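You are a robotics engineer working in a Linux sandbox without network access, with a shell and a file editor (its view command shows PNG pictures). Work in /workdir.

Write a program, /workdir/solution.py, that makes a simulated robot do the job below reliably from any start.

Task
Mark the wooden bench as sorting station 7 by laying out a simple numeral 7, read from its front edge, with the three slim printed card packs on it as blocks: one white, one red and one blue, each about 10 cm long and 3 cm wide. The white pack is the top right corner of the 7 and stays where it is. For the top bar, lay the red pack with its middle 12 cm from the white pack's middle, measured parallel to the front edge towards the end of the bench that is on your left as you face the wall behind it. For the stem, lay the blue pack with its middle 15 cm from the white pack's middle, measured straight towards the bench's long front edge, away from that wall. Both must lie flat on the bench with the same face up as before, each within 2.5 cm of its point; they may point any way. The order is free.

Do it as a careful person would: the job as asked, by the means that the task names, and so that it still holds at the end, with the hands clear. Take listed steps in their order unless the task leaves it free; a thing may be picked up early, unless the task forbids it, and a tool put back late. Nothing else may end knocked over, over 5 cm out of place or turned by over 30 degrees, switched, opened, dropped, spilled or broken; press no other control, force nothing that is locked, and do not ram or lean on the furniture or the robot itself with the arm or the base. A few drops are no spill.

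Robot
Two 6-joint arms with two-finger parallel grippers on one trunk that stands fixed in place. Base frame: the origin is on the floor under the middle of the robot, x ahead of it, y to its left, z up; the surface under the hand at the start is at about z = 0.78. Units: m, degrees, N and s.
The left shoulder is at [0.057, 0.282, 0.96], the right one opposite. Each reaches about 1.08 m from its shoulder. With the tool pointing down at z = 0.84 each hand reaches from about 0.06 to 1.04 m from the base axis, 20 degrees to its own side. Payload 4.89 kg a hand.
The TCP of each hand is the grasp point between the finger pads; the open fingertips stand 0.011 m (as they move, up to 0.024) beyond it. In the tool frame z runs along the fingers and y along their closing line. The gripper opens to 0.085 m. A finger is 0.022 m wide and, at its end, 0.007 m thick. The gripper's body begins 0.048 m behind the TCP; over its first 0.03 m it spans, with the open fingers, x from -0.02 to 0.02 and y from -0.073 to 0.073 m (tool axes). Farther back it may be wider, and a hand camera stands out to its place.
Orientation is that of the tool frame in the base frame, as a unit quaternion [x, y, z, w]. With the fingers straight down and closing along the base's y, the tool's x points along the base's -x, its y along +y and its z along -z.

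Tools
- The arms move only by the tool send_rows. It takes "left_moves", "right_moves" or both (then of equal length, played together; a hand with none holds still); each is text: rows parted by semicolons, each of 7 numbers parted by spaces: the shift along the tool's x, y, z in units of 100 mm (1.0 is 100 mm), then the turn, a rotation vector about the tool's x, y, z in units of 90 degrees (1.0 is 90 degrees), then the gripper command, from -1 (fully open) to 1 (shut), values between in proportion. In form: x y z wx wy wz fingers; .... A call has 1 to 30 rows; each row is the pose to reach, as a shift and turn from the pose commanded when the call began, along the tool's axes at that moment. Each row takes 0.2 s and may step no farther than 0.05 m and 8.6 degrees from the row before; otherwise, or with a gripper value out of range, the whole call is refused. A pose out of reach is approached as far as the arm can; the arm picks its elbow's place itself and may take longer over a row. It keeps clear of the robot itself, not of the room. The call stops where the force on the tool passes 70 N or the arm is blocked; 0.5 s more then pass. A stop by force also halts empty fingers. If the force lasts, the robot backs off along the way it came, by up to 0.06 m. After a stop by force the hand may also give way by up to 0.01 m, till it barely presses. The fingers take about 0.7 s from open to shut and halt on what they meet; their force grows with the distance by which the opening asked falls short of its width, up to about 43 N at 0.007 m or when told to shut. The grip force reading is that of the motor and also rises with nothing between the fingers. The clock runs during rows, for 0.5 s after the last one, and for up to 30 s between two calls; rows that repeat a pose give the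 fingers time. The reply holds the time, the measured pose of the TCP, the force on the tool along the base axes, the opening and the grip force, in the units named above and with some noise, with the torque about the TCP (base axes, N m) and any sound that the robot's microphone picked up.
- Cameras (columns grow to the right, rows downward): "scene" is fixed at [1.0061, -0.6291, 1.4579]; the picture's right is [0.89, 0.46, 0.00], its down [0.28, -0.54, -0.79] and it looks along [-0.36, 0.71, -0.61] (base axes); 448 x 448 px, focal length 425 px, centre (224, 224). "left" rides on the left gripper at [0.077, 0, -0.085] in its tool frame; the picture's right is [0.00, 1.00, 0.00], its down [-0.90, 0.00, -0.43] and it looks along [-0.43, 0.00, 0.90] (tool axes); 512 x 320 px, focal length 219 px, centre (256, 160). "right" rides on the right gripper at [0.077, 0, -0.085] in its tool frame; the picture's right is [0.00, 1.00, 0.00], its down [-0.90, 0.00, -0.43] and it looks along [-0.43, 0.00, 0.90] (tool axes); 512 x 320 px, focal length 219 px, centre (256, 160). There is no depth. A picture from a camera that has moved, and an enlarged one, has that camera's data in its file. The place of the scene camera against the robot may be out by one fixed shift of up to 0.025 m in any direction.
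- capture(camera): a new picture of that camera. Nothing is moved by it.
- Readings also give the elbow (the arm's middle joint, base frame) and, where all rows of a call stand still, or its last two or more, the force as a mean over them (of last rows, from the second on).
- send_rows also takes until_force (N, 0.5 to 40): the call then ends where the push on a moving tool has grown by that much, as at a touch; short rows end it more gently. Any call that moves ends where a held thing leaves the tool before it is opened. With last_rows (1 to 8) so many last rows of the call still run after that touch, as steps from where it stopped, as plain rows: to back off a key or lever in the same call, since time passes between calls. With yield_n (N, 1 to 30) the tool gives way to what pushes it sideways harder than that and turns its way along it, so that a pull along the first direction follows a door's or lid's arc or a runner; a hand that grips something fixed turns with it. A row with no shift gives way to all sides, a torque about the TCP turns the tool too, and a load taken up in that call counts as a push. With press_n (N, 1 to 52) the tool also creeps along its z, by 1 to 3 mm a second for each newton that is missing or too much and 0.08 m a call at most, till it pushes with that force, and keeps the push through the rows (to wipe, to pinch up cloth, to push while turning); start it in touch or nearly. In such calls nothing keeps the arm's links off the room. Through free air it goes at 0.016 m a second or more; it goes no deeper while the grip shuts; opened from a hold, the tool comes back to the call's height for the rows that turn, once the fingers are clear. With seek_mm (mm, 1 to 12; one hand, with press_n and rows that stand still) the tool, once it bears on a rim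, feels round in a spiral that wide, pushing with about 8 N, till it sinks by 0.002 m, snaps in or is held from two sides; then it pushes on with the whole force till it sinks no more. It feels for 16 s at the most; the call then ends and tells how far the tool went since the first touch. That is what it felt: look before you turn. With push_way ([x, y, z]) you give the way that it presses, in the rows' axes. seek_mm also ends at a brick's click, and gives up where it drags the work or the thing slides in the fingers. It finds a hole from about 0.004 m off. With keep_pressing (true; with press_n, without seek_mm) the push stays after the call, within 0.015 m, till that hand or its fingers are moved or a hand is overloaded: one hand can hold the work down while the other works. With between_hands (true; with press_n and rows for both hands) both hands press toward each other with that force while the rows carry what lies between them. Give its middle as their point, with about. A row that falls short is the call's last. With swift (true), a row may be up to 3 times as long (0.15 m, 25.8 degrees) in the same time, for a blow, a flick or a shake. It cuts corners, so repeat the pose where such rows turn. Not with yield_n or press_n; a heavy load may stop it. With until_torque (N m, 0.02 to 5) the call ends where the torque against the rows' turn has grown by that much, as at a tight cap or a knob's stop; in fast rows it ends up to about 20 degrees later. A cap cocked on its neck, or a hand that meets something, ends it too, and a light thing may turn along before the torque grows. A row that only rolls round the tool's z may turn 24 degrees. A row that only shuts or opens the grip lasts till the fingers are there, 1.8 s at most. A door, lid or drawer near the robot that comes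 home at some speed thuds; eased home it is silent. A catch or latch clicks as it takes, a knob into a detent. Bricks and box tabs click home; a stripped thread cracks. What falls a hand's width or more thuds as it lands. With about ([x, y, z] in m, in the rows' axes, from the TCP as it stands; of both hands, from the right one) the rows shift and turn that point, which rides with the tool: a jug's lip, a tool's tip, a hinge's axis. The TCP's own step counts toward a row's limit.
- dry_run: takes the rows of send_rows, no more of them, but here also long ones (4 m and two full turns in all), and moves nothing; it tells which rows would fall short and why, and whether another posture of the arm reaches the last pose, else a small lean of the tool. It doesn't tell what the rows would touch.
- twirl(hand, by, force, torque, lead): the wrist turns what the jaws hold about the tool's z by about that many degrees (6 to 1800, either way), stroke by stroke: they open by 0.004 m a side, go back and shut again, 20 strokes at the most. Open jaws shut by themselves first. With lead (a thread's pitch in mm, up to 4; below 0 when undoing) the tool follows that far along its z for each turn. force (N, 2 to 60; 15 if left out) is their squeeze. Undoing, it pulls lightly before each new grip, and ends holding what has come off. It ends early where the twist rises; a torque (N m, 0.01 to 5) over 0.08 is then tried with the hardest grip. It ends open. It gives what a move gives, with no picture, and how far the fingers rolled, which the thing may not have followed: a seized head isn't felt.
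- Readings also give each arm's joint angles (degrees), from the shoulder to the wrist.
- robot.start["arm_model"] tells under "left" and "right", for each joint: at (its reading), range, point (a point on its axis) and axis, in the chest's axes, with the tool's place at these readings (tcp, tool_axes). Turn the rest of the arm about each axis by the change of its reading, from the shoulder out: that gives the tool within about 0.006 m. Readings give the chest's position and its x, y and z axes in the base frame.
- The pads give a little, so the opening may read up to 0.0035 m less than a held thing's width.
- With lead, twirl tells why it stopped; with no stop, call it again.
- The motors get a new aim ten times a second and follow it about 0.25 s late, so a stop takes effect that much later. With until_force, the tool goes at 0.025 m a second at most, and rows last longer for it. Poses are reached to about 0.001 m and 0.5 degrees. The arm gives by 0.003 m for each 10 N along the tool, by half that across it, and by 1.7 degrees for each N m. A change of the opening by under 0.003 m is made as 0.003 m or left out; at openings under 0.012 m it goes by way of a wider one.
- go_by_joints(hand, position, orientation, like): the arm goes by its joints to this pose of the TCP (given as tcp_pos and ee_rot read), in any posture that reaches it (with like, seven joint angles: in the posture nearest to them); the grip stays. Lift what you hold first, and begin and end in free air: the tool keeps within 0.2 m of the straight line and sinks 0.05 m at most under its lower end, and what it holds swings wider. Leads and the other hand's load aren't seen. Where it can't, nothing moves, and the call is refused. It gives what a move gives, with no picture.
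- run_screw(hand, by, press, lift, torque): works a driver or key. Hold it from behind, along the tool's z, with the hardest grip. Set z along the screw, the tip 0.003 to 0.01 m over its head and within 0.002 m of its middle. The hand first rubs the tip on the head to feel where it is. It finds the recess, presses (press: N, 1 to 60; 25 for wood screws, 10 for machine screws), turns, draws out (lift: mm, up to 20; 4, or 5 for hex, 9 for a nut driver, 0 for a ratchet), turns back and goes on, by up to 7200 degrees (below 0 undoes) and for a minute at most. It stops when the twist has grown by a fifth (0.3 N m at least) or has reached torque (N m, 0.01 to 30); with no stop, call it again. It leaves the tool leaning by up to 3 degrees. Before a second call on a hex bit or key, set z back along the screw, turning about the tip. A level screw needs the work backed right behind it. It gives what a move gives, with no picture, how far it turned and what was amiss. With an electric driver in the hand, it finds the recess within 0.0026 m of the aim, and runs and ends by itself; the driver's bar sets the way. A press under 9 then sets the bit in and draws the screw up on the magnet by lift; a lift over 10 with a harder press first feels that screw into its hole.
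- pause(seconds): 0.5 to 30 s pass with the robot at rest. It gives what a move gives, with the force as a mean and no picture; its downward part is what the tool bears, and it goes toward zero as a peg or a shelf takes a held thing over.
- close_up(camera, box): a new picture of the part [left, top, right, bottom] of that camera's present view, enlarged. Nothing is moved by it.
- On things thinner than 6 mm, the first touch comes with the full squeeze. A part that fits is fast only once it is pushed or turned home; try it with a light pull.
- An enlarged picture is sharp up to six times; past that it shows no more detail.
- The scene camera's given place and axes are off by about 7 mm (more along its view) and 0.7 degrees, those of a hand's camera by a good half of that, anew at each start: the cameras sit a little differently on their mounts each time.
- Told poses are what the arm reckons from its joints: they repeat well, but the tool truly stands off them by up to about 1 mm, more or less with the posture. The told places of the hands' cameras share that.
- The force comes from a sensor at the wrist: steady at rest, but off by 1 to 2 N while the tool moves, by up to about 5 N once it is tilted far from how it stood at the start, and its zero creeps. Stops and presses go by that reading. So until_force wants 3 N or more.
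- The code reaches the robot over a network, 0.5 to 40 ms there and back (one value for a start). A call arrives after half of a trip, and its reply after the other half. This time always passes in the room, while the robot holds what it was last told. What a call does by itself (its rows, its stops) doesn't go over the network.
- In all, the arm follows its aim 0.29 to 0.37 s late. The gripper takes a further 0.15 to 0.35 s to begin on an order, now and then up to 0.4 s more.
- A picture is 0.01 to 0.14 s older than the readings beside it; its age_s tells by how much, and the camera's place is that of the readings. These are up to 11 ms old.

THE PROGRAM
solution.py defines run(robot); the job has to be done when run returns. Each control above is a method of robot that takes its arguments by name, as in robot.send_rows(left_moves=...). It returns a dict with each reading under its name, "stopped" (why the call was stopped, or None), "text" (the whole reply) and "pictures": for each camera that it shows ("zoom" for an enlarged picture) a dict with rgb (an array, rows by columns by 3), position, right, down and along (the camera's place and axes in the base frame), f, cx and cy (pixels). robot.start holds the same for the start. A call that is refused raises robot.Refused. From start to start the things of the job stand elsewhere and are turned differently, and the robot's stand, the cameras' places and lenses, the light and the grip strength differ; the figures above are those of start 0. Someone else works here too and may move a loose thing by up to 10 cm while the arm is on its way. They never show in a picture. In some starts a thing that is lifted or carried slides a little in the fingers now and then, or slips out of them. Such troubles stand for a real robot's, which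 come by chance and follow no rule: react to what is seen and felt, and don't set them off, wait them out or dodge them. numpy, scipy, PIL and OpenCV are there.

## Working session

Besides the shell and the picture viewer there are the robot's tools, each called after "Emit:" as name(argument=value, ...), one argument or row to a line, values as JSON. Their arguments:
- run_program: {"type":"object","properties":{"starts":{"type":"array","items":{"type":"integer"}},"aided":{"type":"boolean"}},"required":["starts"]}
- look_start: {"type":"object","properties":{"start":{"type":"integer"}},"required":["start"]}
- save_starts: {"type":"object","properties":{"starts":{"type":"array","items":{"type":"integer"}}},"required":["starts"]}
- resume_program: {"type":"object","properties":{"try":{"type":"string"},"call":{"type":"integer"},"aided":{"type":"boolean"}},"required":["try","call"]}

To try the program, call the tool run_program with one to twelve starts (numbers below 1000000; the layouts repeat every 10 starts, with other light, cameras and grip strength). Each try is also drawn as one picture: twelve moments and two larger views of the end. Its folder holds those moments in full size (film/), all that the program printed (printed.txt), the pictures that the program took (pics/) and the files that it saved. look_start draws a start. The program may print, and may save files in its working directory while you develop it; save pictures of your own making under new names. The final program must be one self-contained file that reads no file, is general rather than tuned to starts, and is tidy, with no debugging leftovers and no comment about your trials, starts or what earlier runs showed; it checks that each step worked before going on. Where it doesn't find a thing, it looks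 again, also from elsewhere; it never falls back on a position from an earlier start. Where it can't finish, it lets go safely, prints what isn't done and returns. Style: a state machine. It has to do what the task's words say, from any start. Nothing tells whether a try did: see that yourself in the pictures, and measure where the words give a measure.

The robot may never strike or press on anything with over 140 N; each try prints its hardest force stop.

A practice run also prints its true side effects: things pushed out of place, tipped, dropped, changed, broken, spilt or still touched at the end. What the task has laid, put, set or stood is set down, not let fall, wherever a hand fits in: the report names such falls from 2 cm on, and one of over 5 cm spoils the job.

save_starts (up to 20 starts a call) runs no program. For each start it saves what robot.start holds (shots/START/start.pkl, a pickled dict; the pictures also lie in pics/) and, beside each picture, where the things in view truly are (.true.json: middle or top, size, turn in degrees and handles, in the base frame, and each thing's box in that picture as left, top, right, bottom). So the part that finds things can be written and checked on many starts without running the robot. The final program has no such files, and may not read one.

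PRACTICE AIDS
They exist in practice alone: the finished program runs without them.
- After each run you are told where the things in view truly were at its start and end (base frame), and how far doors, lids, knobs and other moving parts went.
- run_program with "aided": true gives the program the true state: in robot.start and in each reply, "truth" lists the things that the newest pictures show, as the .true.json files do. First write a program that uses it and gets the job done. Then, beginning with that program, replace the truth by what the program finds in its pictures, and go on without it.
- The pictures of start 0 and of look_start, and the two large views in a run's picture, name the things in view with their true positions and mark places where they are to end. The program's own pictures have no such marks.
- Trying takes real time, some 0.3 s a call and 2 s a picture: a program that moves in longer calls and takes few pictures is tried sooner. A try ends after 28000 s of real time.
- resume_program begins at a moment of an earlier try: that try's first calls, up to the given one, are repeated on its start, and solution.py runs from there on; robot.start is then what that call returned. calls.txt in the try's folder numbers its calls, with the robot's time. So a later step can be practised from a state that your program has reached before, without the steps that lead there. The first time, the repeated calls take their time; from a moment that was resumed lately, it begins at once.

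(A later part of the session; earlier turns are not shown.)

View /workdir/dev/ov0.png

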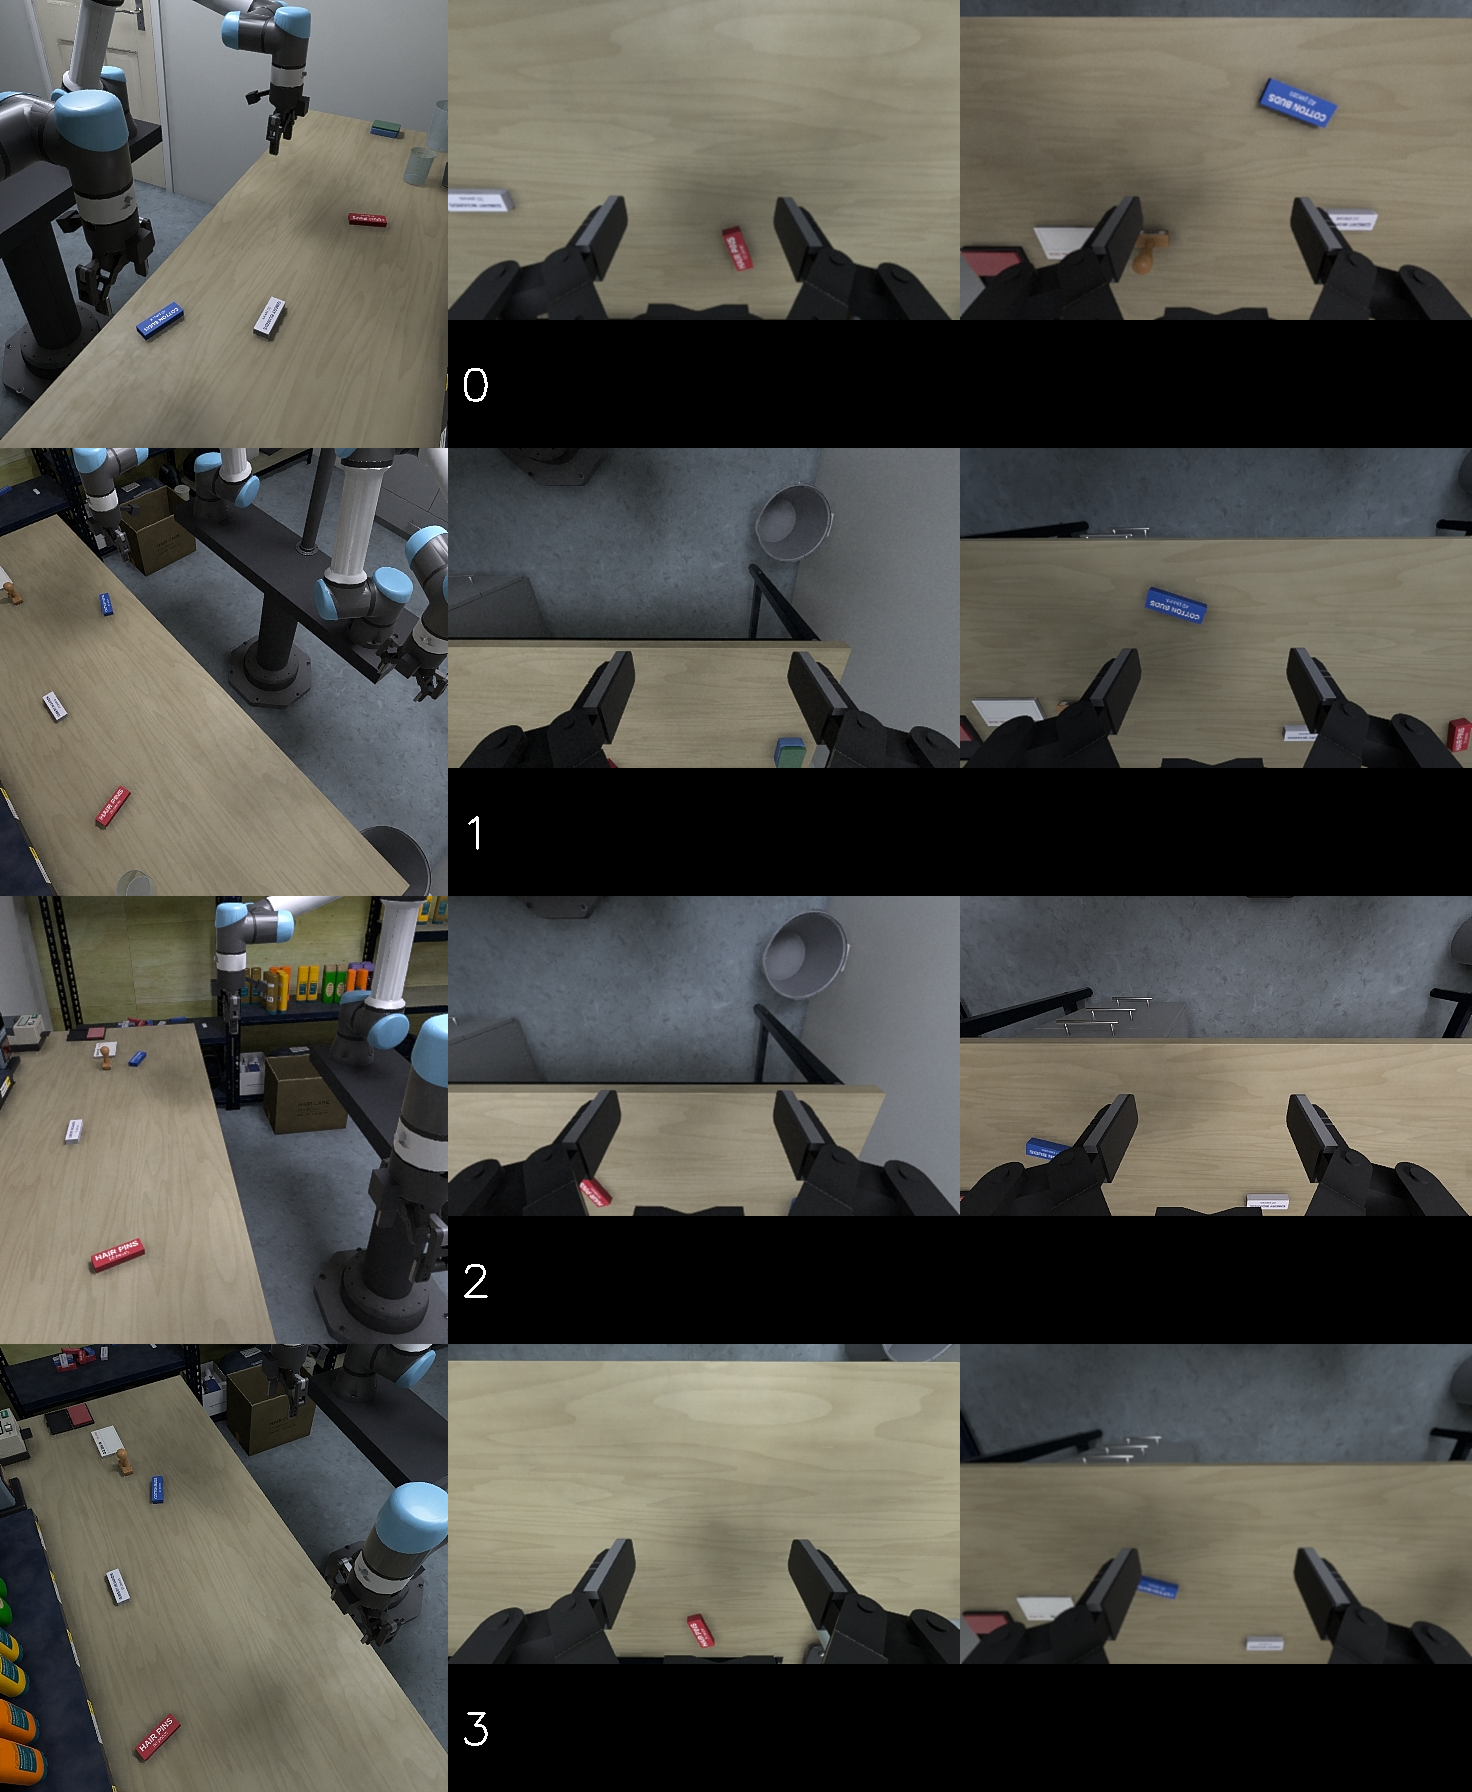

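View /workdir/dev/ov1.png

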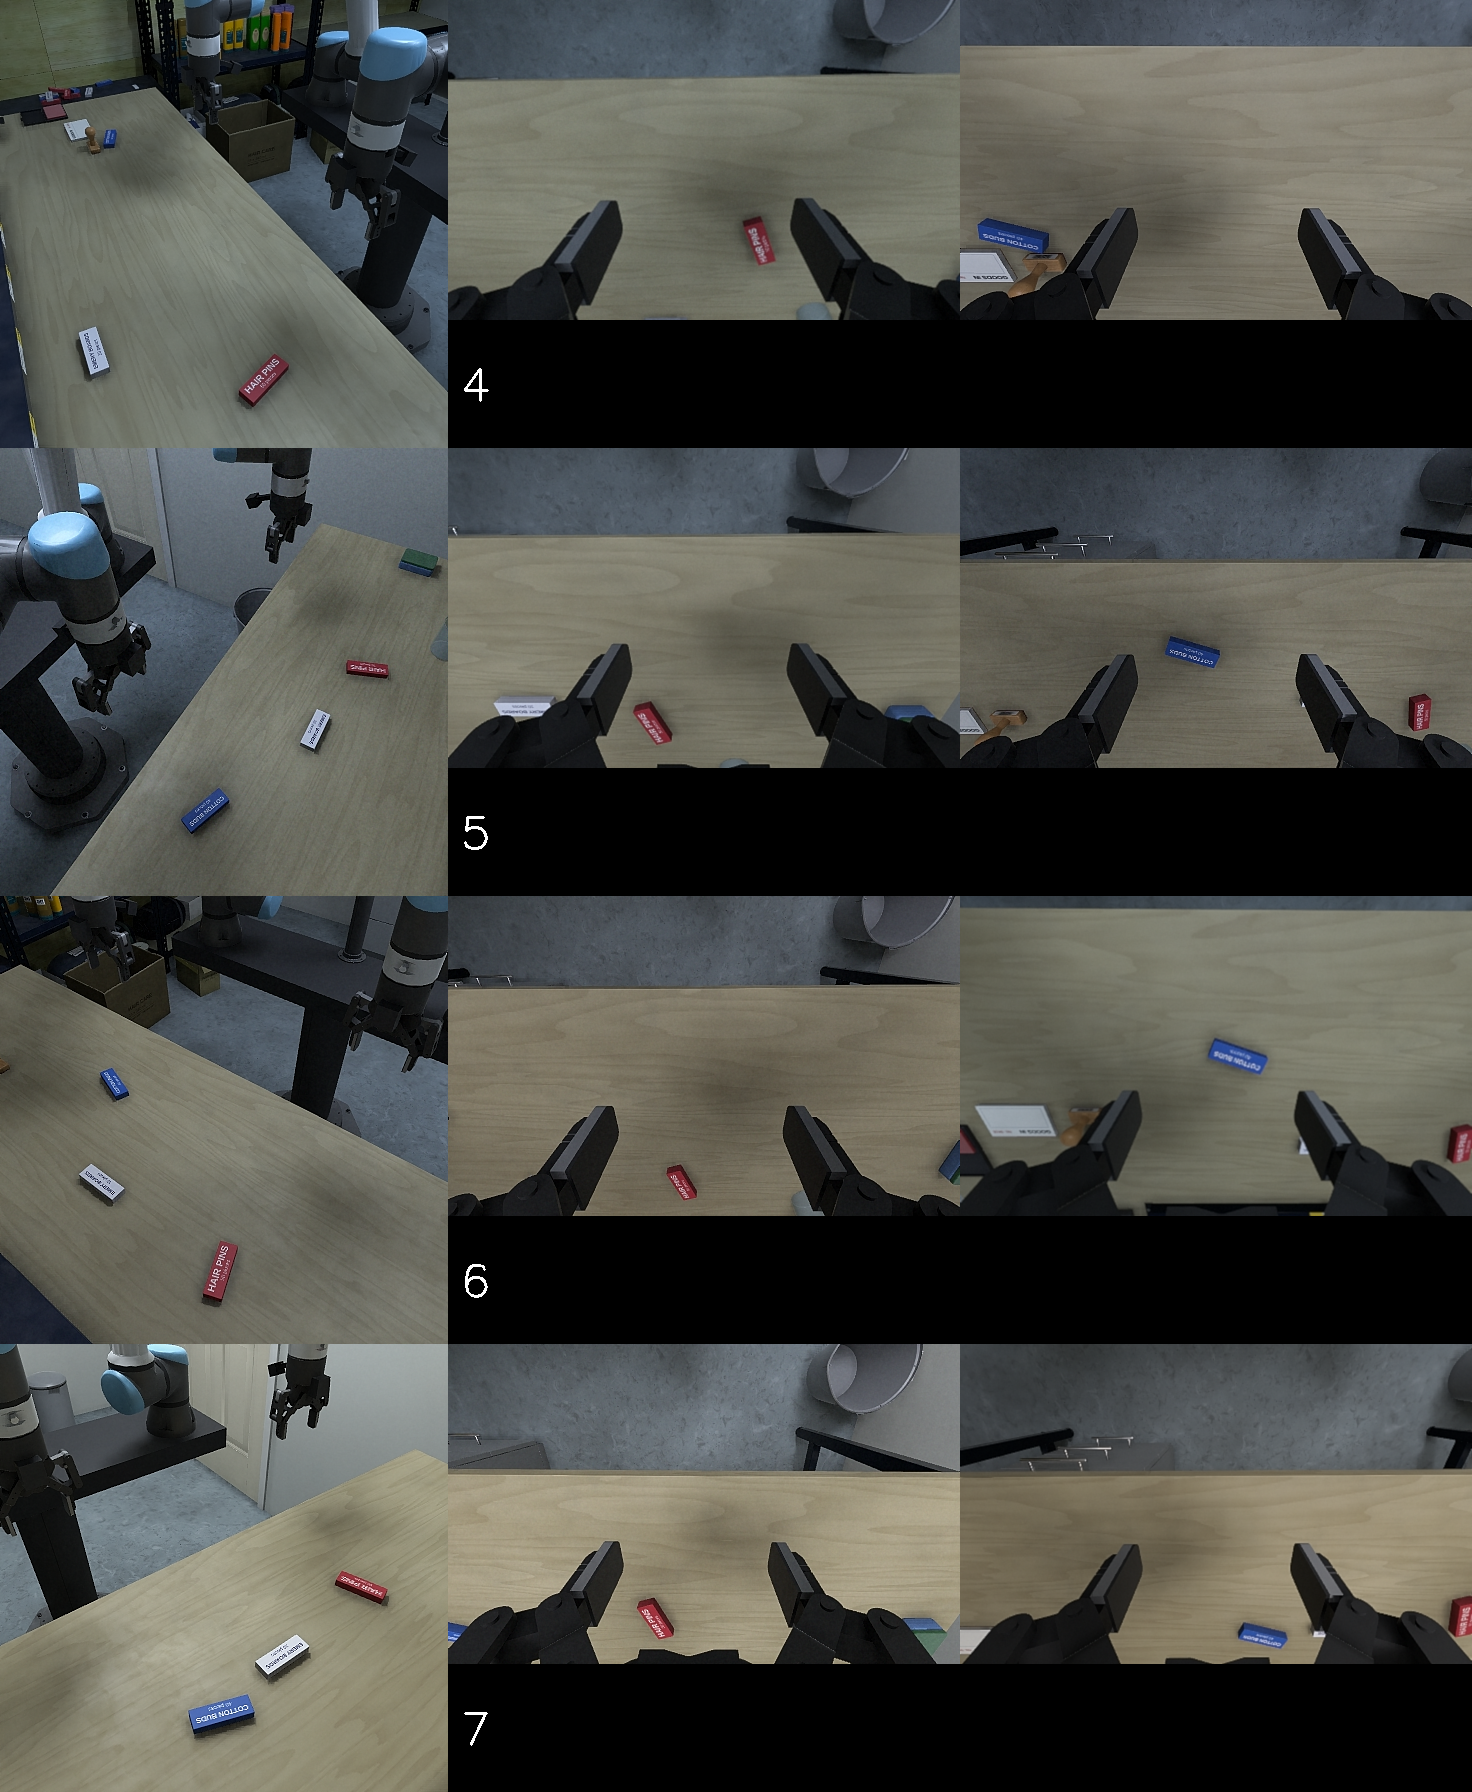

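View /workdir/dev/ov2.png

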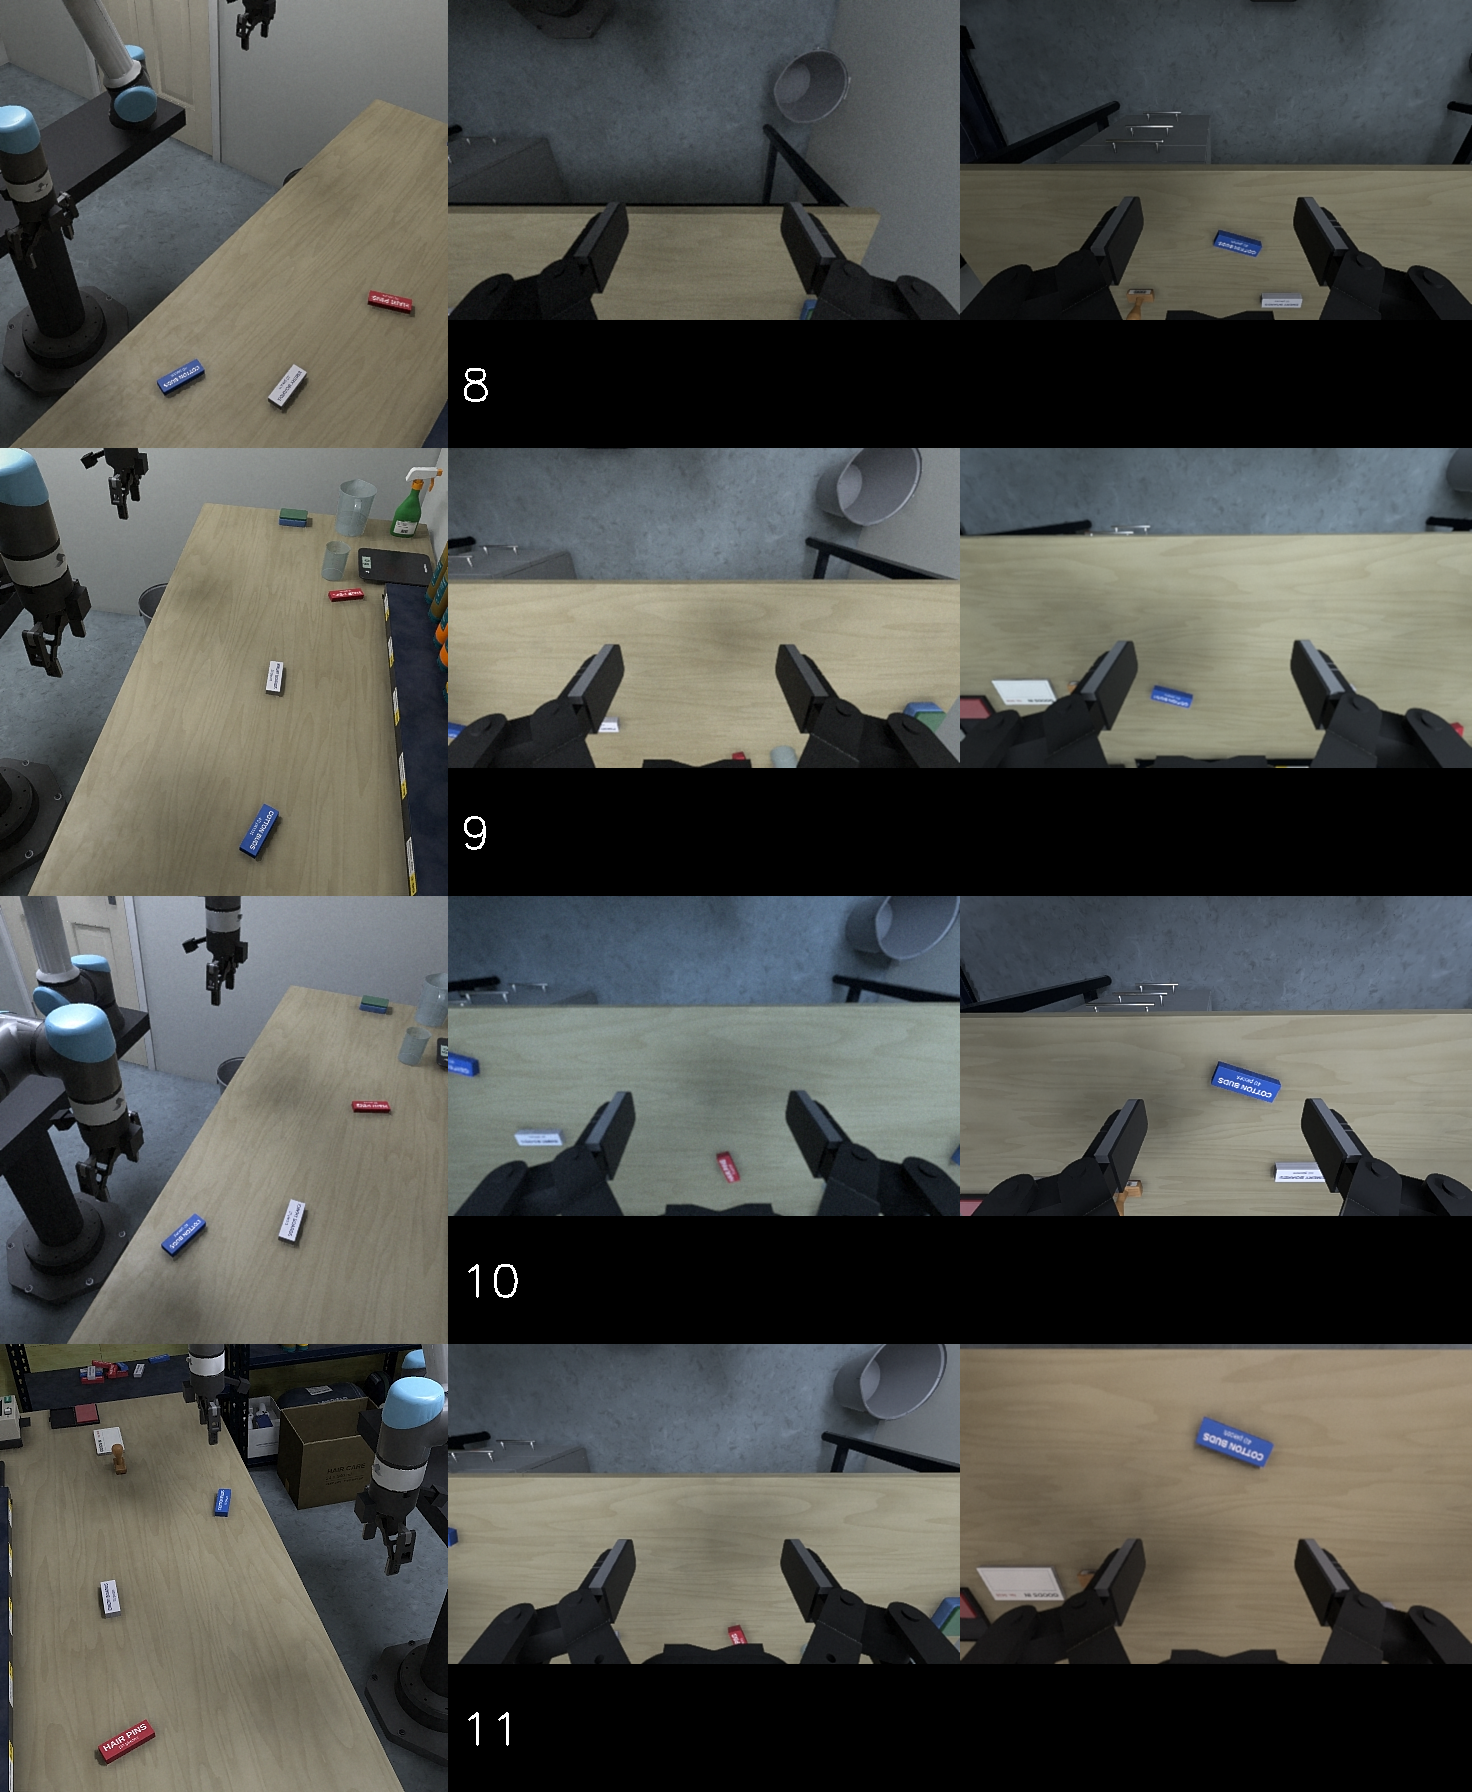

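```bash
cd /workdir; python3 - <<'E'
import pickle, numpy as np, cv2
ims=[pickle.load(open(f'shots/{i}/start.pkl','rb'))['pictures']['scene']['rgb'].copy() for i in range(12,20)]
for i,m in enumerate(ims): cv2.putText(m,str(i+12),(10,40),0,1.2,(255,255,0),2)
cv2.imwrite('dev/sc.png',np.vstack([np.hstack(ims[:4]),np.hstack(ims[4:])])[...,::-1])
E
```

```text
(no output)
```

View /workdir/dev/sc.png

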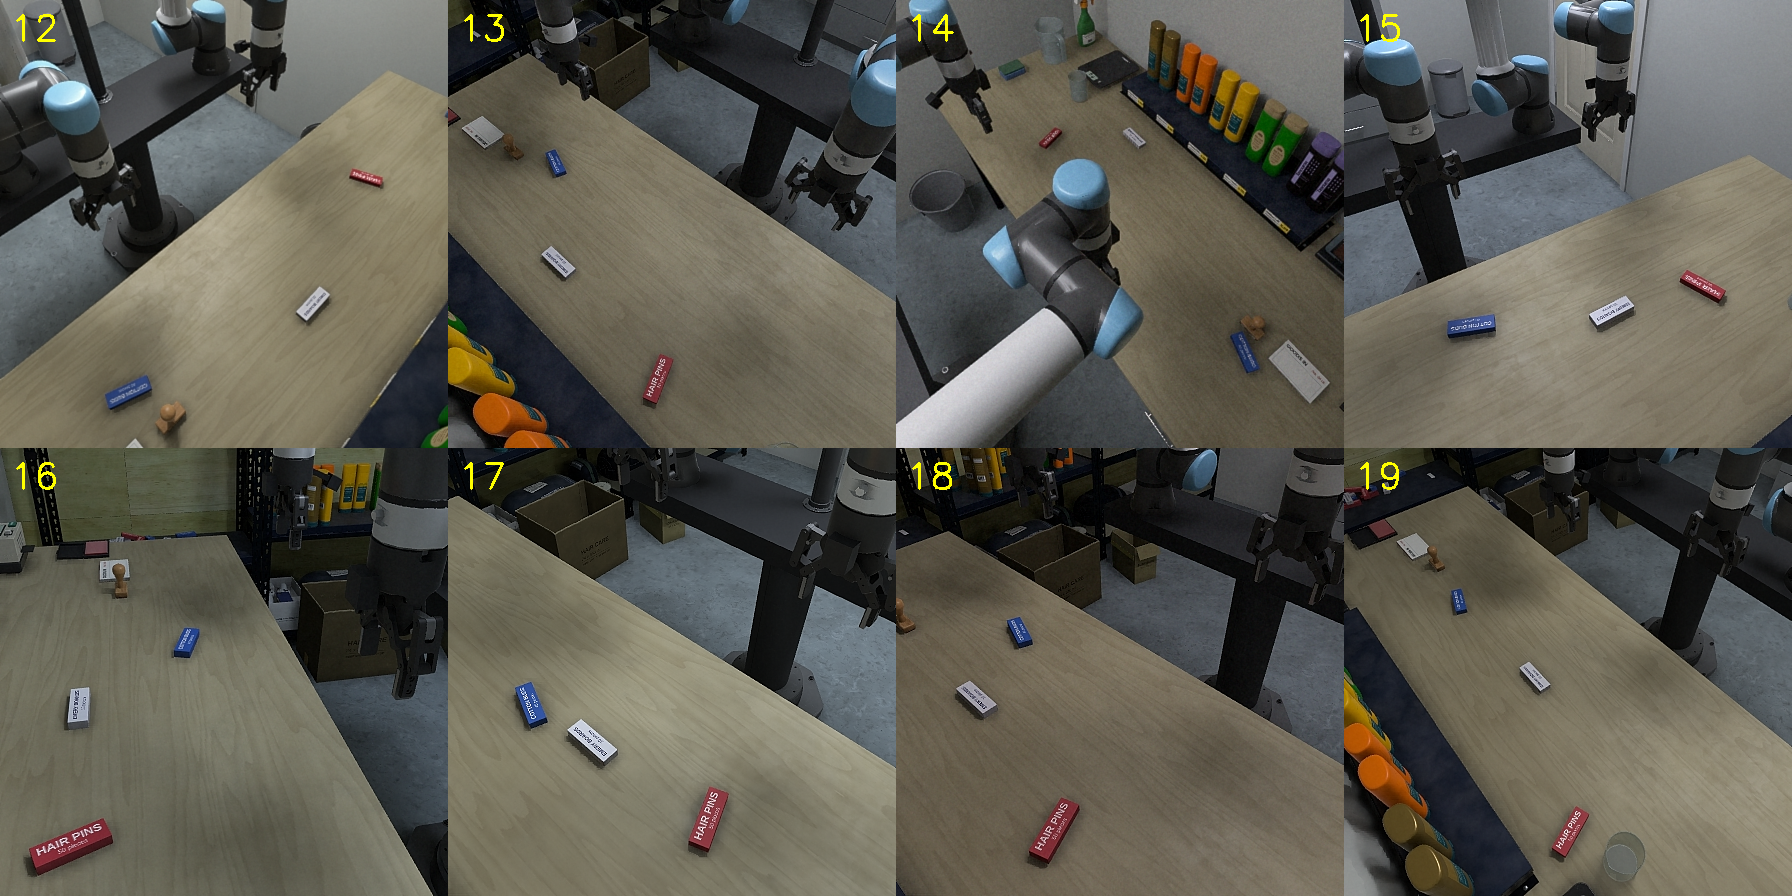

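```bash
cd /workdir; cat > solution.py <<'E'
import numpy as np, pickle, time
from scipy.spatial.transform import Rotation as Rot
DOWN=np.diag([-1.,1,-1])
def ori(yaw,tilt):
    return Rot.from_euler('z',yaw,degrees=True).as_matrix()@Rot.from_euler('y',-tilt,degrees=True).as_matrix()@DOWN
def run(robot):
    st={'r':robot.start}
    log=[]
    def rows(h,p,R,g,step=0.04,n=None):
        r=st['r']; p0=np.array(r[h+'_tcp_pos']); R0=Rot.from_quat(r[h+'_ee_rot']).as_matrix()
        d=R0.T@(np.array(p)-p0); w=Rot.from_matrix(R0.T@R).as_rotvec(degrees=True)
        n=n or int(max(1,np.ceil(np.linalg.norm(d)/step),np.ceil(np.linalg.norm(w)/7)))
        return ';'.join(' '.join('%.5f'%v for v in [*(d*10*k/n),*(w/90*k/n),g]) for k in range(1,n+1))
    def go(h,p,R,g=-1,step=0.04,n=None,**kw):
        t=time.time()
        r=robot.send_rows(**{h+'_moves':rows(h,p,R,g,step,n)},**kw); st['r']=r
        print(h,p,g,'->',r[h+'_tcp_pos'],r[h+'_opening'],r[h+'_finger_force'],r[h+'_contact_force'],r['stopped'],list(r['pictures']),'clock',r['clock'],'real %.2f'%(time.time()-t),r[h+'_joint angles'])
        return r
    def snap(c,name):
        r=robot.capture(camera=c); log.append((name,c,{k:v for k,v in r.items() if k!='pictures'},{k:dict(v) for k,v in r['pictures'].items()}))
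        return r
    for y in (0.55,0.2):
        go('left',[0.70,y,1.12],ori(0,5)); r=snap('left','survey')
        go('right',[0.70,-y,1.12],ori(0,5)); snap('right','survey')
    print(r['text'], list(r))
    go('right',[0.5,-0.5,1.12],ori(0,0))
    go('left',[0.70,0.2,0.85],ori(0,0))
    for g in (-1,-0.6,-0.3,0.0,0.25,0.5):
        go('left',[0.70,0.2,0.812],ori(0,0),g)
        go('left',[0.70,0.2,0.812],ori(0,0),g,n=3)
        snap('left','g%.2f'%g)
        r=go('left',[0.70,0.2,0.785],ori(0,0),g,step=0.002,until_force=4)
        print(r['text'])
        go('left',[0.70,0.2,0.812],ori(0,0),g)
    go('left',[0.80,0.2,0.86],ori(0,30),-0.3)
    snap('scene','hand')
    s=robot.start['pictures']['scene']; d=np.array([0.75,0.2,0.95])-s['position']
    u=s['cx']+s['f']*(d@s['right'])/(d@s['along']); v=s['cy']+s['f']*(d@s['down'])/(d@s['along'])
    r=robot.close_up(camera='scene',box=[int(u-70),int(v-70),int(u+70),int(v+70)]); print(r['text'],{k:{a:b for a,b in v.items() if a!='rgb'} for k,v in r['pictures'].items()})
    log.append(('zoom','scene',{k:v for k,v in st['r'].items() if k!='pictures'},{k:dict(v) for k,v in r['pictures'].items()}))
    r=robot.dry_run(left_moves=rows('left',[1.2,0.3,0.86],ori(0,30),-1,n=10)); print({k:v for k,v in r.items() if k!='pictures'})
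    go('left',[0.70,0.3,1.0],ori(0,0))
    pickle.dump(log,open('log.pkl','wb'))
E
```

```text
(no output)
```

Emit:
run_program(
  starts=[9],
)

```text
start 9: the program ran to its end; ended at 57 s after 45 calls; force stops 0; side effects: none; picture: runs/002_start9/film.png
truly, at the start (base frame, m): pack of hair pins middle [1.084, 0.52, 0.788], turned -160.0 degrees; sorting bench middle [0.965, 0.1, 0.39], turned 180.0 degrees; pack of cotton buds middle [0.93, -0.216, 0.788], turned -110.0 degrees; pack of emery boards middle [0.917, 0.162, 0.788], turned -90.0 degrees
truly, at the end (base frame, m): pack of hair pins middle [1.084, 0.52, 0.788], turned -160.0 degrees; sorting bench middle [0.965, 0.1, 0.39], turned 180.0 degrees; pack of cotton buds middle [0.93, -0.216, 0.788], turned -110.0 degrees; pack of emery boards middle [0.917, 0.162, 0.788], turned -90.0 degrees
0.5 -> [0.7006, 0.2, 0.8122] 0.0211 0.0 [-0.1, -0.4, -1.0] None [] clock 50.2 real 1.04 [7.7, 37.2, 0.0, 91.3, 128.6, 90.4, 7.9]
left [0.7, 0.2, 0.785] 0.5 -> [0.7005, 0.2002, 0.804] 0.0211 0.0 [-0.1, 0.1, 0.1] stopped in row 7 (left hand): the force on the tool changed by as much as was asked; the commanded pose now lies on the row's line, as far along as the tool got [] clock 52.2 real 1.72 [7.6, 37.9, 0.0, 91.5, 129.5, 90.3, 7.8]
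clock: 52.2
left_tcp_pos: [0.7005, 0.2002, 0.804]
left_ee_rot: [-0.002, 1.0, 0.003, 0.0]
left_contact_force: [-0.1, 0.1, 0.1]
left_moment: [-0.02, -0.01, 0.01]
left_opening: 0.0211
left_finger_force: 0.0
left_joint angles: [7.6, 37.9, 0.0, 91.5, 129.5, 90.3, 7.8]
left_elbow: [0.318, 0.378, 1.2947]
right_tcp_pos: [0.4974, -0.4986, 1.1188]
right_ee_rot: [0.003, 1.0, -0.001, 0.002]
right_contact_force: [0.6, -0.5, -0.1]
right_moment: [0.07, 0.09, 0.0]
right_opening: 0.0851
right_finger_force: 0.0
right_joint angles: [-27.7, -9.3, 0.0, 102.1, 93.0, 90.0, -27.3]
right_elbow: [0.0021, -0.3819, 1.379]
left joints allow a turn about the tool's z of: [180.0, -160.0]
chest position: [0.0002, -0.0, 0.96]
chest axes: [[1.0, 0.0, 0.0], [0.0, 1.0, 0.0], [0.0, 0.0, 1.0]]
stopped in row 7 (left hand): the force on the tool changed by as much as was asked; the commanded pose now lies on the row's line, as far along as the tool got
left [0.7, 0.2, 0.812] 0.5 -> [0.6998, 0.1997, 0.8118] 0.0211 0.0 [0.3, 0.2, -0.5] None [] clock 53.1 real 1.10 [7.5, 37.1, 0.0, 91.6, 129.0, 89.8, 7.2]
left [0.8, 0.2, 0.86] -0.3 -> [0.8004, 0.2009, 0.8598] 0.0552 0.1 [0.0, 1.8, 1.6] None [] clock 54.8 real 1.49 [7.6, 39.5, 0.0, 93.5, 162.5, 93.5, 6.8]
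3.20 times; it has an f, cx and cy of its own {'zoom': {'position': array([ 0.9098, -0.5578,  1.5761]), 'right': array([0.9847, 0.174 , 0.    ]), 'down': array([ 0.1278, -0.723 , -0.679 ]), 'along': array([-0.1182,  0.6686, -0.7342]), 'f': 1447.5, 'cx': 262.4, 'cy': 435.2, 'age_s': 0.096}}
{'stopped': None, 'text': 'left hand would fall short: row 8, 9, 10 (row 8: joint 3 at its end (1 is at the shoulder); short by 0.041 m and 0.0 degrees; no clear posture reaches the last pose from here)', 'left hand would fall short': 'row 8, 9, 10 (row 8: joint 3 at its end (1 is at the shoulder); short by 0.041 m and 0.0 degrees; no clear posture reaches the last pose from here)'}
left [0.7, 0.3, 1.0] -1 -> [0.6993, 0.2988, 0.9999] 0.0851 0.1 [-0.3, 0.4, -0.8] None [] clock 56.7 real 1.45 [-1.2, 22.0, 0.0, 84.8, 107.2, 89.9, -1.1]
```

```bash
cd /workdir; ls runs/002_start9 runs/002_start9/pics; grep -E '^(left|right) \[' runs/002_start9/printed.txt | cut -c1-150; cat runs/002_start9/calls.txt | cut -c1-120 | head -8; python3 - <<'E'
import pickle, numpy as np, cv2
log=pickle.load(open('runs/002_start9/log.pkl','rb'))
ims=[]
for n,c,r,p in log:
    im=list(p.values())[0]['rgb']; t=np.zeros((448,512,3),np.uint8); t[:im.shape[0],:im.shape[1]]=im
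    ims.append(t if n in('hand','zoom') else t[:320])
cv2.imwrite('dev/a.png',np.vstack([np.hstack(ims[0:3]),np.hstack(ims[3:6]),np.hstack(ims[6:9]),np.hstack([np.vstack([ims[9],np.zeros((128,512,3),np.uint8)]),ims[10],ims[11]])])[...,::-1])
print(list(log[0][2]))
E
```

```text
runs/002_start9:
calls.txt
film
film.png
log.pkl
pics
printed.txt
solution.py

runs/002_start9/pics:
000_left.json
000_left.png
000_right.json
000_right.png
000_scene.json
000_scene.png
002_left.json
002_left.png
005_right.json
005_right.png
007_left.json
007_left.png
010_right.json
010_right.png
016_left.json
016_left.png
022_left.json
022_left.png
028_left.json
028_left.png
034_left.json
034_left.png
040_left.json
040_left.png
046_left.json
046_left.png
051_scene.json
051_scene.png
052_zoom.json
052_zoom.png
left [0.7, 0.55, 1.12] -1 -> [0.6997, 0.5505, 1.1205] 0.0851 0.1 [-0.2, -0.1, -0.2] None [] clock 2.1 real 1.89 [-24.1, 17.4, 0.0, 74.2, 96.0, 88.0, -
right [0.7, -0.55, 1.12] -1 -> [0.6997, -0.5491, 1.1203] 0.0851 0.2 [0.1, -0.3, 0.1] None [] clock 6.1 real 3.15 [-24.0, 17.3, 0.0, 74.5, 96.3, 88.0, 
left [0.7, 0.2, 1.12] -1 -> [0.7008, 0.1995, 1.1197] 0.0851 0.0 [-0.2, 0.3, 0.2] None [] clock 8.8 real 2.33 [7.9, 21.1, 0.0, 69.5, 95.4, 90.8, 7.7]
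right [0.7, -0.2, 1.12] -1 -> [0.7013, -0.2009, 1.1204] 0.0851 0.0 [0.1, -0.4, -0.2] None [] clock 12.2 real 2.81 [7.7, 21.0, 0.0, 69.5, 95.4, 90.7, 7
right [0.5, -0.5, 1.12] -1 -> [0.497, -0.4988, 1.1188] 0.0851 0.1 [0.5, -0.4, -0.5] None [] clock 15.0 real 2.47 [-28.0, -9.4, 0.0, 102.2, 93.0, 89.6,
left [0.7, 0.2, 0.85] -1 -> [0.7012, 0.2007, 0.8496] 0.0851 0.1 [0.2, -0.6, 0.3] None [] clock 17.1 real 1.93 [7.4, 34.2, 0.0, 90.0, 124.4, 89.9, 7.7]
left [0.7, 0.2, 0.812] -1 -> [0.6999, 0.2001, 0.813] 0.0851 0.0 [-0.5, 0.8, 0.3] None [] clock 17.9 real 0.82 [7.6, 37.2, 0.0, 91.2, 128.1, 90.2, 7.9]
left [0.7, 0.2, 0.812] -1 -> [0.6997, 0.1999, 0.8111] 0.0851 0.0 [-0.2, 0.0, 0.3] None [] clock 19.2 real 1.34 [7.5, 37.2, 0.0, 91.5, 128.6, 89.8, 7.2
left [0.7, 0.2, 0.785] -1 -> [0.6999, 0.1997, 0.7908] 0.0851 0.3 [-0.1, -0.1, 0.8] stopped in row 13 (left hand): the force on the tool changed by as 
left [0.7, 0.2, 0.812] -1 -> [0.7, 0.1998, 0.8121] 0.0851 0.0 [-0.1, -0.1, -0.5] None [] clock 23.4 real 0.85 [7.6, 37.2, 0.0, 91.3, 128.5, 90.2, 7.4]
left [0.7, 0.2, 0.812] -0.6 -> [0.7, 0.1996, 0.8123] 0.0684 0.0 [0.0, 0.2, -0.8] None [] clock 24.9 real 1.58 [7.6, 37.2, 0.0, 91.4, 128.6, 90.2, 7.5]
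left [0.7, 0.2, 0.812] -0.6 -> [0.7007, 0.2008, 0.8113] 0.0684 0.1 [-0.5, -0.2, -0.8] None [] clock 26.2 real 1.10 [7.4, 37.2, 0.0, 91.5, 128.9, 89.7,
left [0.7, 0.2, 0.785] -0.6 -> [0.7003, 0.2005, 0.7966] 0.0684 0.0 [-0.1, 0.4, 0.3] stopped in row 11 (left hand): the force on the tool changed by as
left [0.7, 0.2, 0.812] -0.6 -> [0.7001, 0.1995, 0.8118] 0.0684 0.0 [0.1, 0.8, -1.0] None [] clock 29.9 real 1.05 [7.7, 37.3, 0.0, 91.2, 128.3, 90.2, 7
left [0.7, 0.2, 0.812] -0.3 -> [0.6998, 0.2005, 0.8119] 0.0552 0.0 [-0.3, 0.5, -0.6] None [] clock 31.4 real 1.28 [7.4, 37.2, 0.0, 91.5, 128.6, 89.7, 
left [0.7, 0.2, 0.812] -0.3 -> [0.7, 0.1993, 0.8118] 0.0552 0.0 [-0.2, 0.2, -0.2] None [] clock 32.7 real 1.07 [7.7, 37.3, 0.0, 91.1, 128.3, 90.2, 7.4
left [0.7, 0.2, 0.785] -0.3 -> [0.6999, 0.2, 0.8] 0.0552 0.1 [-0.2, 0.0, 0.3] stopped in row 9 (left hand): the force on the tool changed by as much a
left [0.7, 0.2, 0.812] -0.3 -> [0.6996, 0.1999, 0.8116] 0.0552 0.0 [-0.4, 0.2, -0.5] None [] clock 36.0 real 1.13 [7.5, 37.0, 0.0, 91.9, 129.5, 89.9, 
left [0.7, 0.2, 0.812] 0.0 -> [0.7007, 0.2002, 0.8125] 0.0425 0.1 [-0.2, 0.1, -0.7] None [] clock 37.5 real 1.43 [7.6, 37.3, 0.0, 91.1, 128.2, 90.2, 7
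left [0.7, 0.2, 0.812] 0.0 -> [0.6998, 0.1998, 0.8115] 0.0425 0.0 [0.1, -0.1, -0.4] None [] clock 38.8 real 1.20 [7.5, 37.2, 0.0, 91.5, 128.7, 89.7, 7
left [0.7, 0.2, 0.785] 0.0 -> [0.6994, 0.1997, 0.8021] 0.0425 0.0 [-0.1, -0.4, 0.7] stopped in row 7 (left hand): the force on the tool changed by as 
left [0.7, 0.2, 0.812] 0.0 -> [0.7005, 0.2001, 0.8124] 0.0425 0.1 [-0.3, -0.1, -0.1] None [] clock 41.7 real 1.19 [7.6, 37.3, 0.0, 91.1, 128.2, 90.2, 
left [0.7, 0.2, 0.812] 0.25 -> [0.7002, 0.1999, 0.8113] 0.0323 0.1 [0.5, 0.0, -0.7] None [] clock 43.2 real 1.33 [7.5, 37.2, 0.0, 91.6, 129.1, 90.0, 7
left [0.7, 0.2, 0.812] 0.25 -> [0.6999, 0.2, 0.8116] 0.0323 0.0 [0.0, 0.2, -0.5] None [] clock 44.5 real 1.16 [7.5, 37.2, 0.0, 91.3, 128.3, 89.8, 7.8]
left [0.7, 0.2, 0.785] 0.25 -> [0.6998, 0.1999, 0.8031] 0.0323 0.0 [0.0, 0.3, 1.5] stopped in row 7 (left hand): the force on the tool changed by as m
left [0.7, 0.2, 0.812] 0.25 -> [0.6997, 0.2001, 0.8125] 0.0323 0.1 [-0.8, 0.0, -0.7] None [] clock 47.4 real 1.09 [7.6, 37.1, 0.0, 91.7, 129.0, 90.0, 
left [0.7, 0.2, 0.812] 0.5 -> [0.6999, 0.2001, 0.8114] 0.0211 0.1 [-0.1, -0.3, -0.5] None [] clock 48.9 real 1.18 [7.5, 37.3, 0.0, 91.3, 128.4, 89.9, 
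left [0.7, 0.2, 0.812] 0.5 -> [0.7006, 0.2, 0.8122] 0.0211 0.0 [-0.1, -0.4, -1.0] None [] clock 50.2 real 1.04 [7.7, 37.2, 0.0, 91.3, 128.6, 90.4, 7.9
left [0.7, 0.2, 0.785] 0.5 -> [0.7005, 0.2002, 0.804] 0.0211 0.0 [-0.1, 0.1, 0.1] stopped in row 7 (left hand): the force on the tool changed by as mu
left [0.7, 0.2, 0.812] 0.5 -> [0.6998, 0.1997, 0.8118] 0.0211 0.0 [0.3, 0.2, -0.5] None [] clock 53.1 real 1.10 [7.5, 37.1, 0.0, 91.6, 129.0, 89.8, 7.
left [0.8, 0.2, 0.86] -0.3 -> [0.8004, 0.2009, 0.8598] 0.0552 0.1 [0.0, 1.8, 1.6] None [] clock 54.8 real 1.49 [7.6, 39.5, 0.0, 93.5, 162.5, 93.5, 6.8
left [0.7, 0.3, 1.0] -1 -> [0.6993, 0.2988, 0.9999] 0.0851 0.1 [-0.3, 0.4, -0.8] None [] clock 56.7 real 1.45 [-1.2, 22.0, 0.0, 84.8, 107.2, 89.9, -1.
1 2.1 s send_rows
2 2.1 s capture
3 6.1 s send_rows
4 6.2 s capture
5 8.8 s send_rows
6 8.8 s capture
7 12.2 s send_rows
8 12.3 s capture
['stopped', 'text', 'taken']
```

View /workdir/dev/a.png

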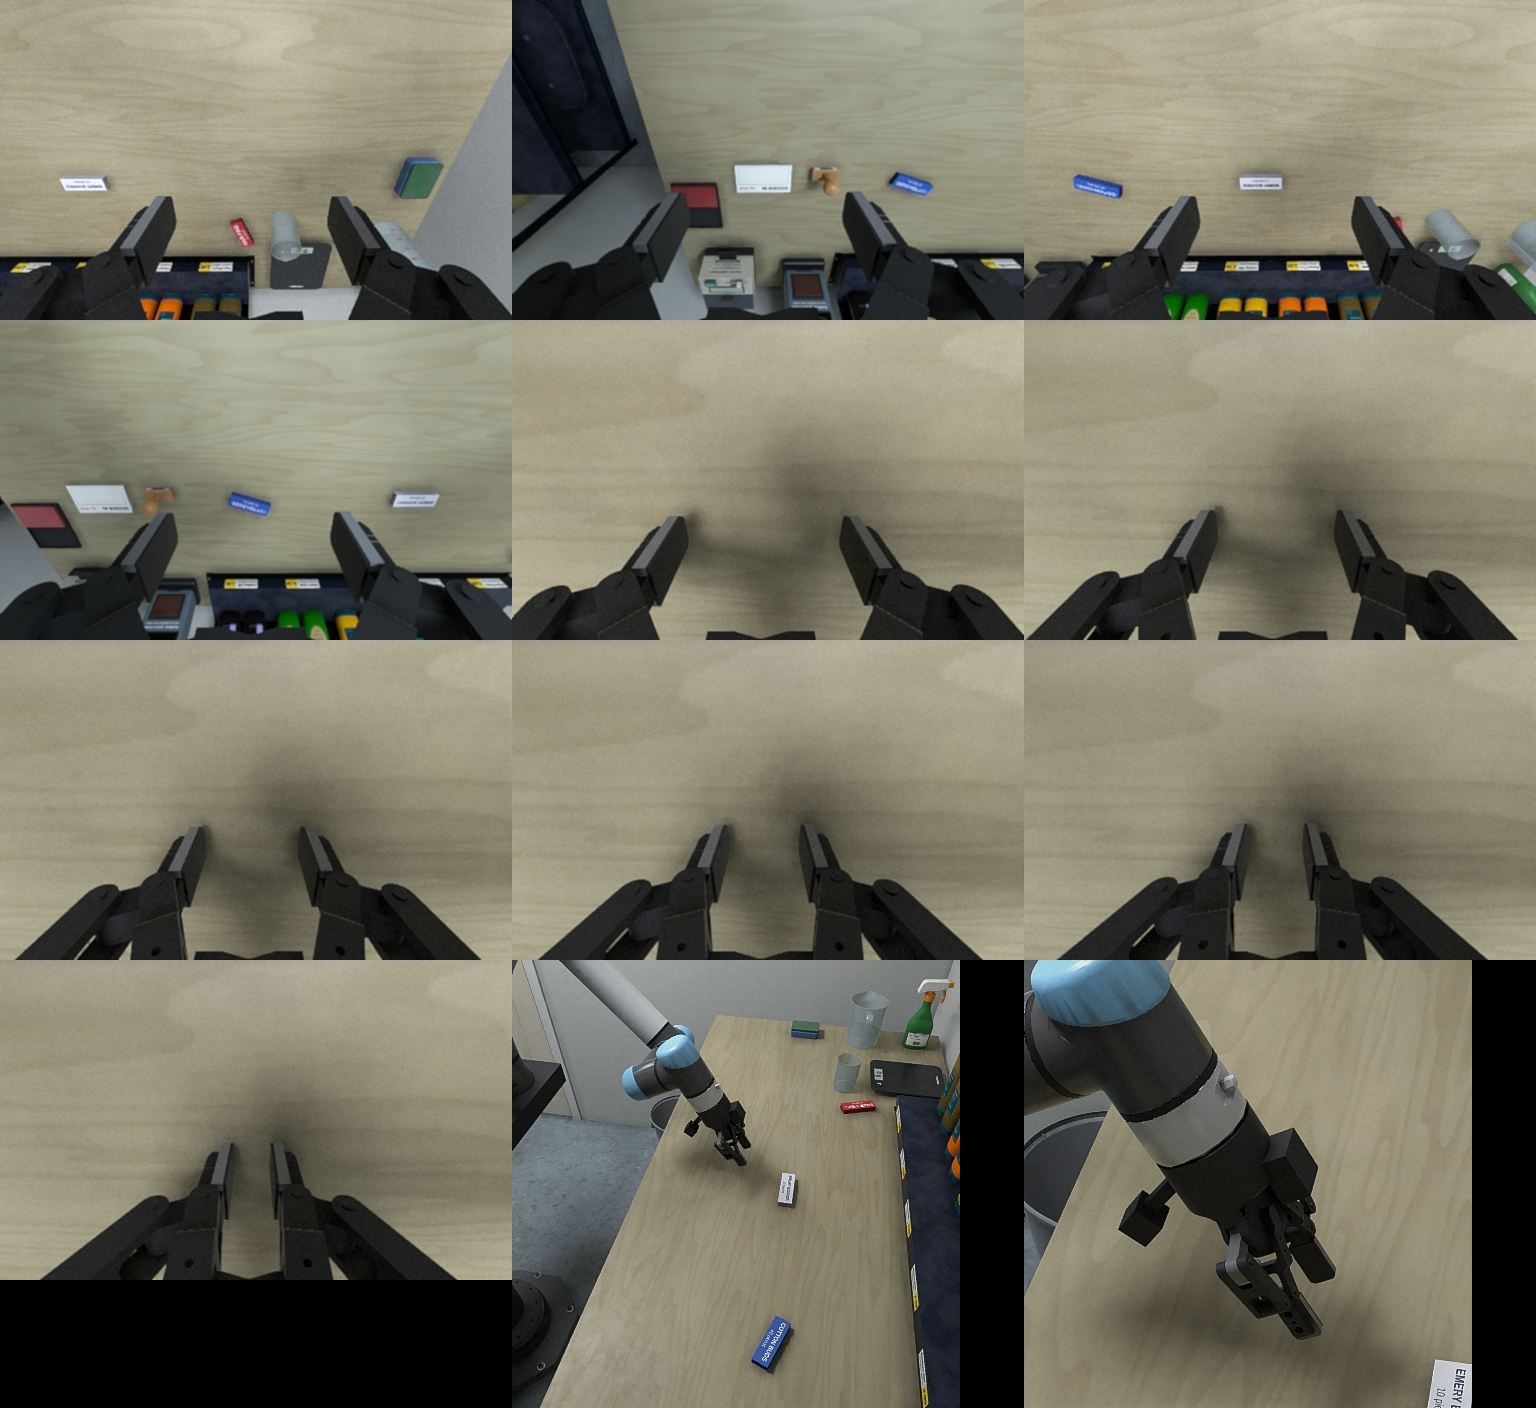

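```bash
cd /workdir; cat > dev/col.py <<'E'
import pickle, numpy as np, cv2
log=pickle.load(open('runs/002_start9/log.pkl','rb'))
pics=[list(p.values())[0] for n,c,r,p in log[:2]]
for i,c in ((4,'right'),(8,'right'),(10,'left'),(11,'right')):
    pics.append(pickle.load(open(f'shots/{i}/start.pkl','rb'))['pictures'][c])
out=[]
for p in pics:
    im=cv2.GaussianBlur(p['rgb'].astype(np.float32),(0,0),0.8)+8
    L=np.log(im); a=L[...,0]-L[...,1]; b=L[...,2]-(L[...,1]+L[...,0])/2; v=L.mean(2)
    m=(v>np.log(70))&(b<-0.05)
    a0,b0,v0=[np.median(x[m]) for x in (a,b,v)]
    print(a0,b0,np.exp(v0))
    f=lambda x,s: cv2.applyColorMap(np.clip(128+x*128/s,0,255).astype(np.uint8),cv2.COLORMAP_TURBO)
    out.append(np.hstack([p['rgb'][...,::-1],f(a-a0,0.3),f(b-b0,0.4)]))
cv2.imwrite('dev/a.png',np.vstack(out))
E
python3 dev/col.py
```

```text
0.03247428 -0.16967201 162.96718
-0.0042614937 -0.14031124 149.71803
0.02936697 -0.12108135 126.710464
0.025240421 -0.18252182 99.8027
0.306705 -0.08344698 103.12905
0.10049677 -0.23721361 125.53138
```

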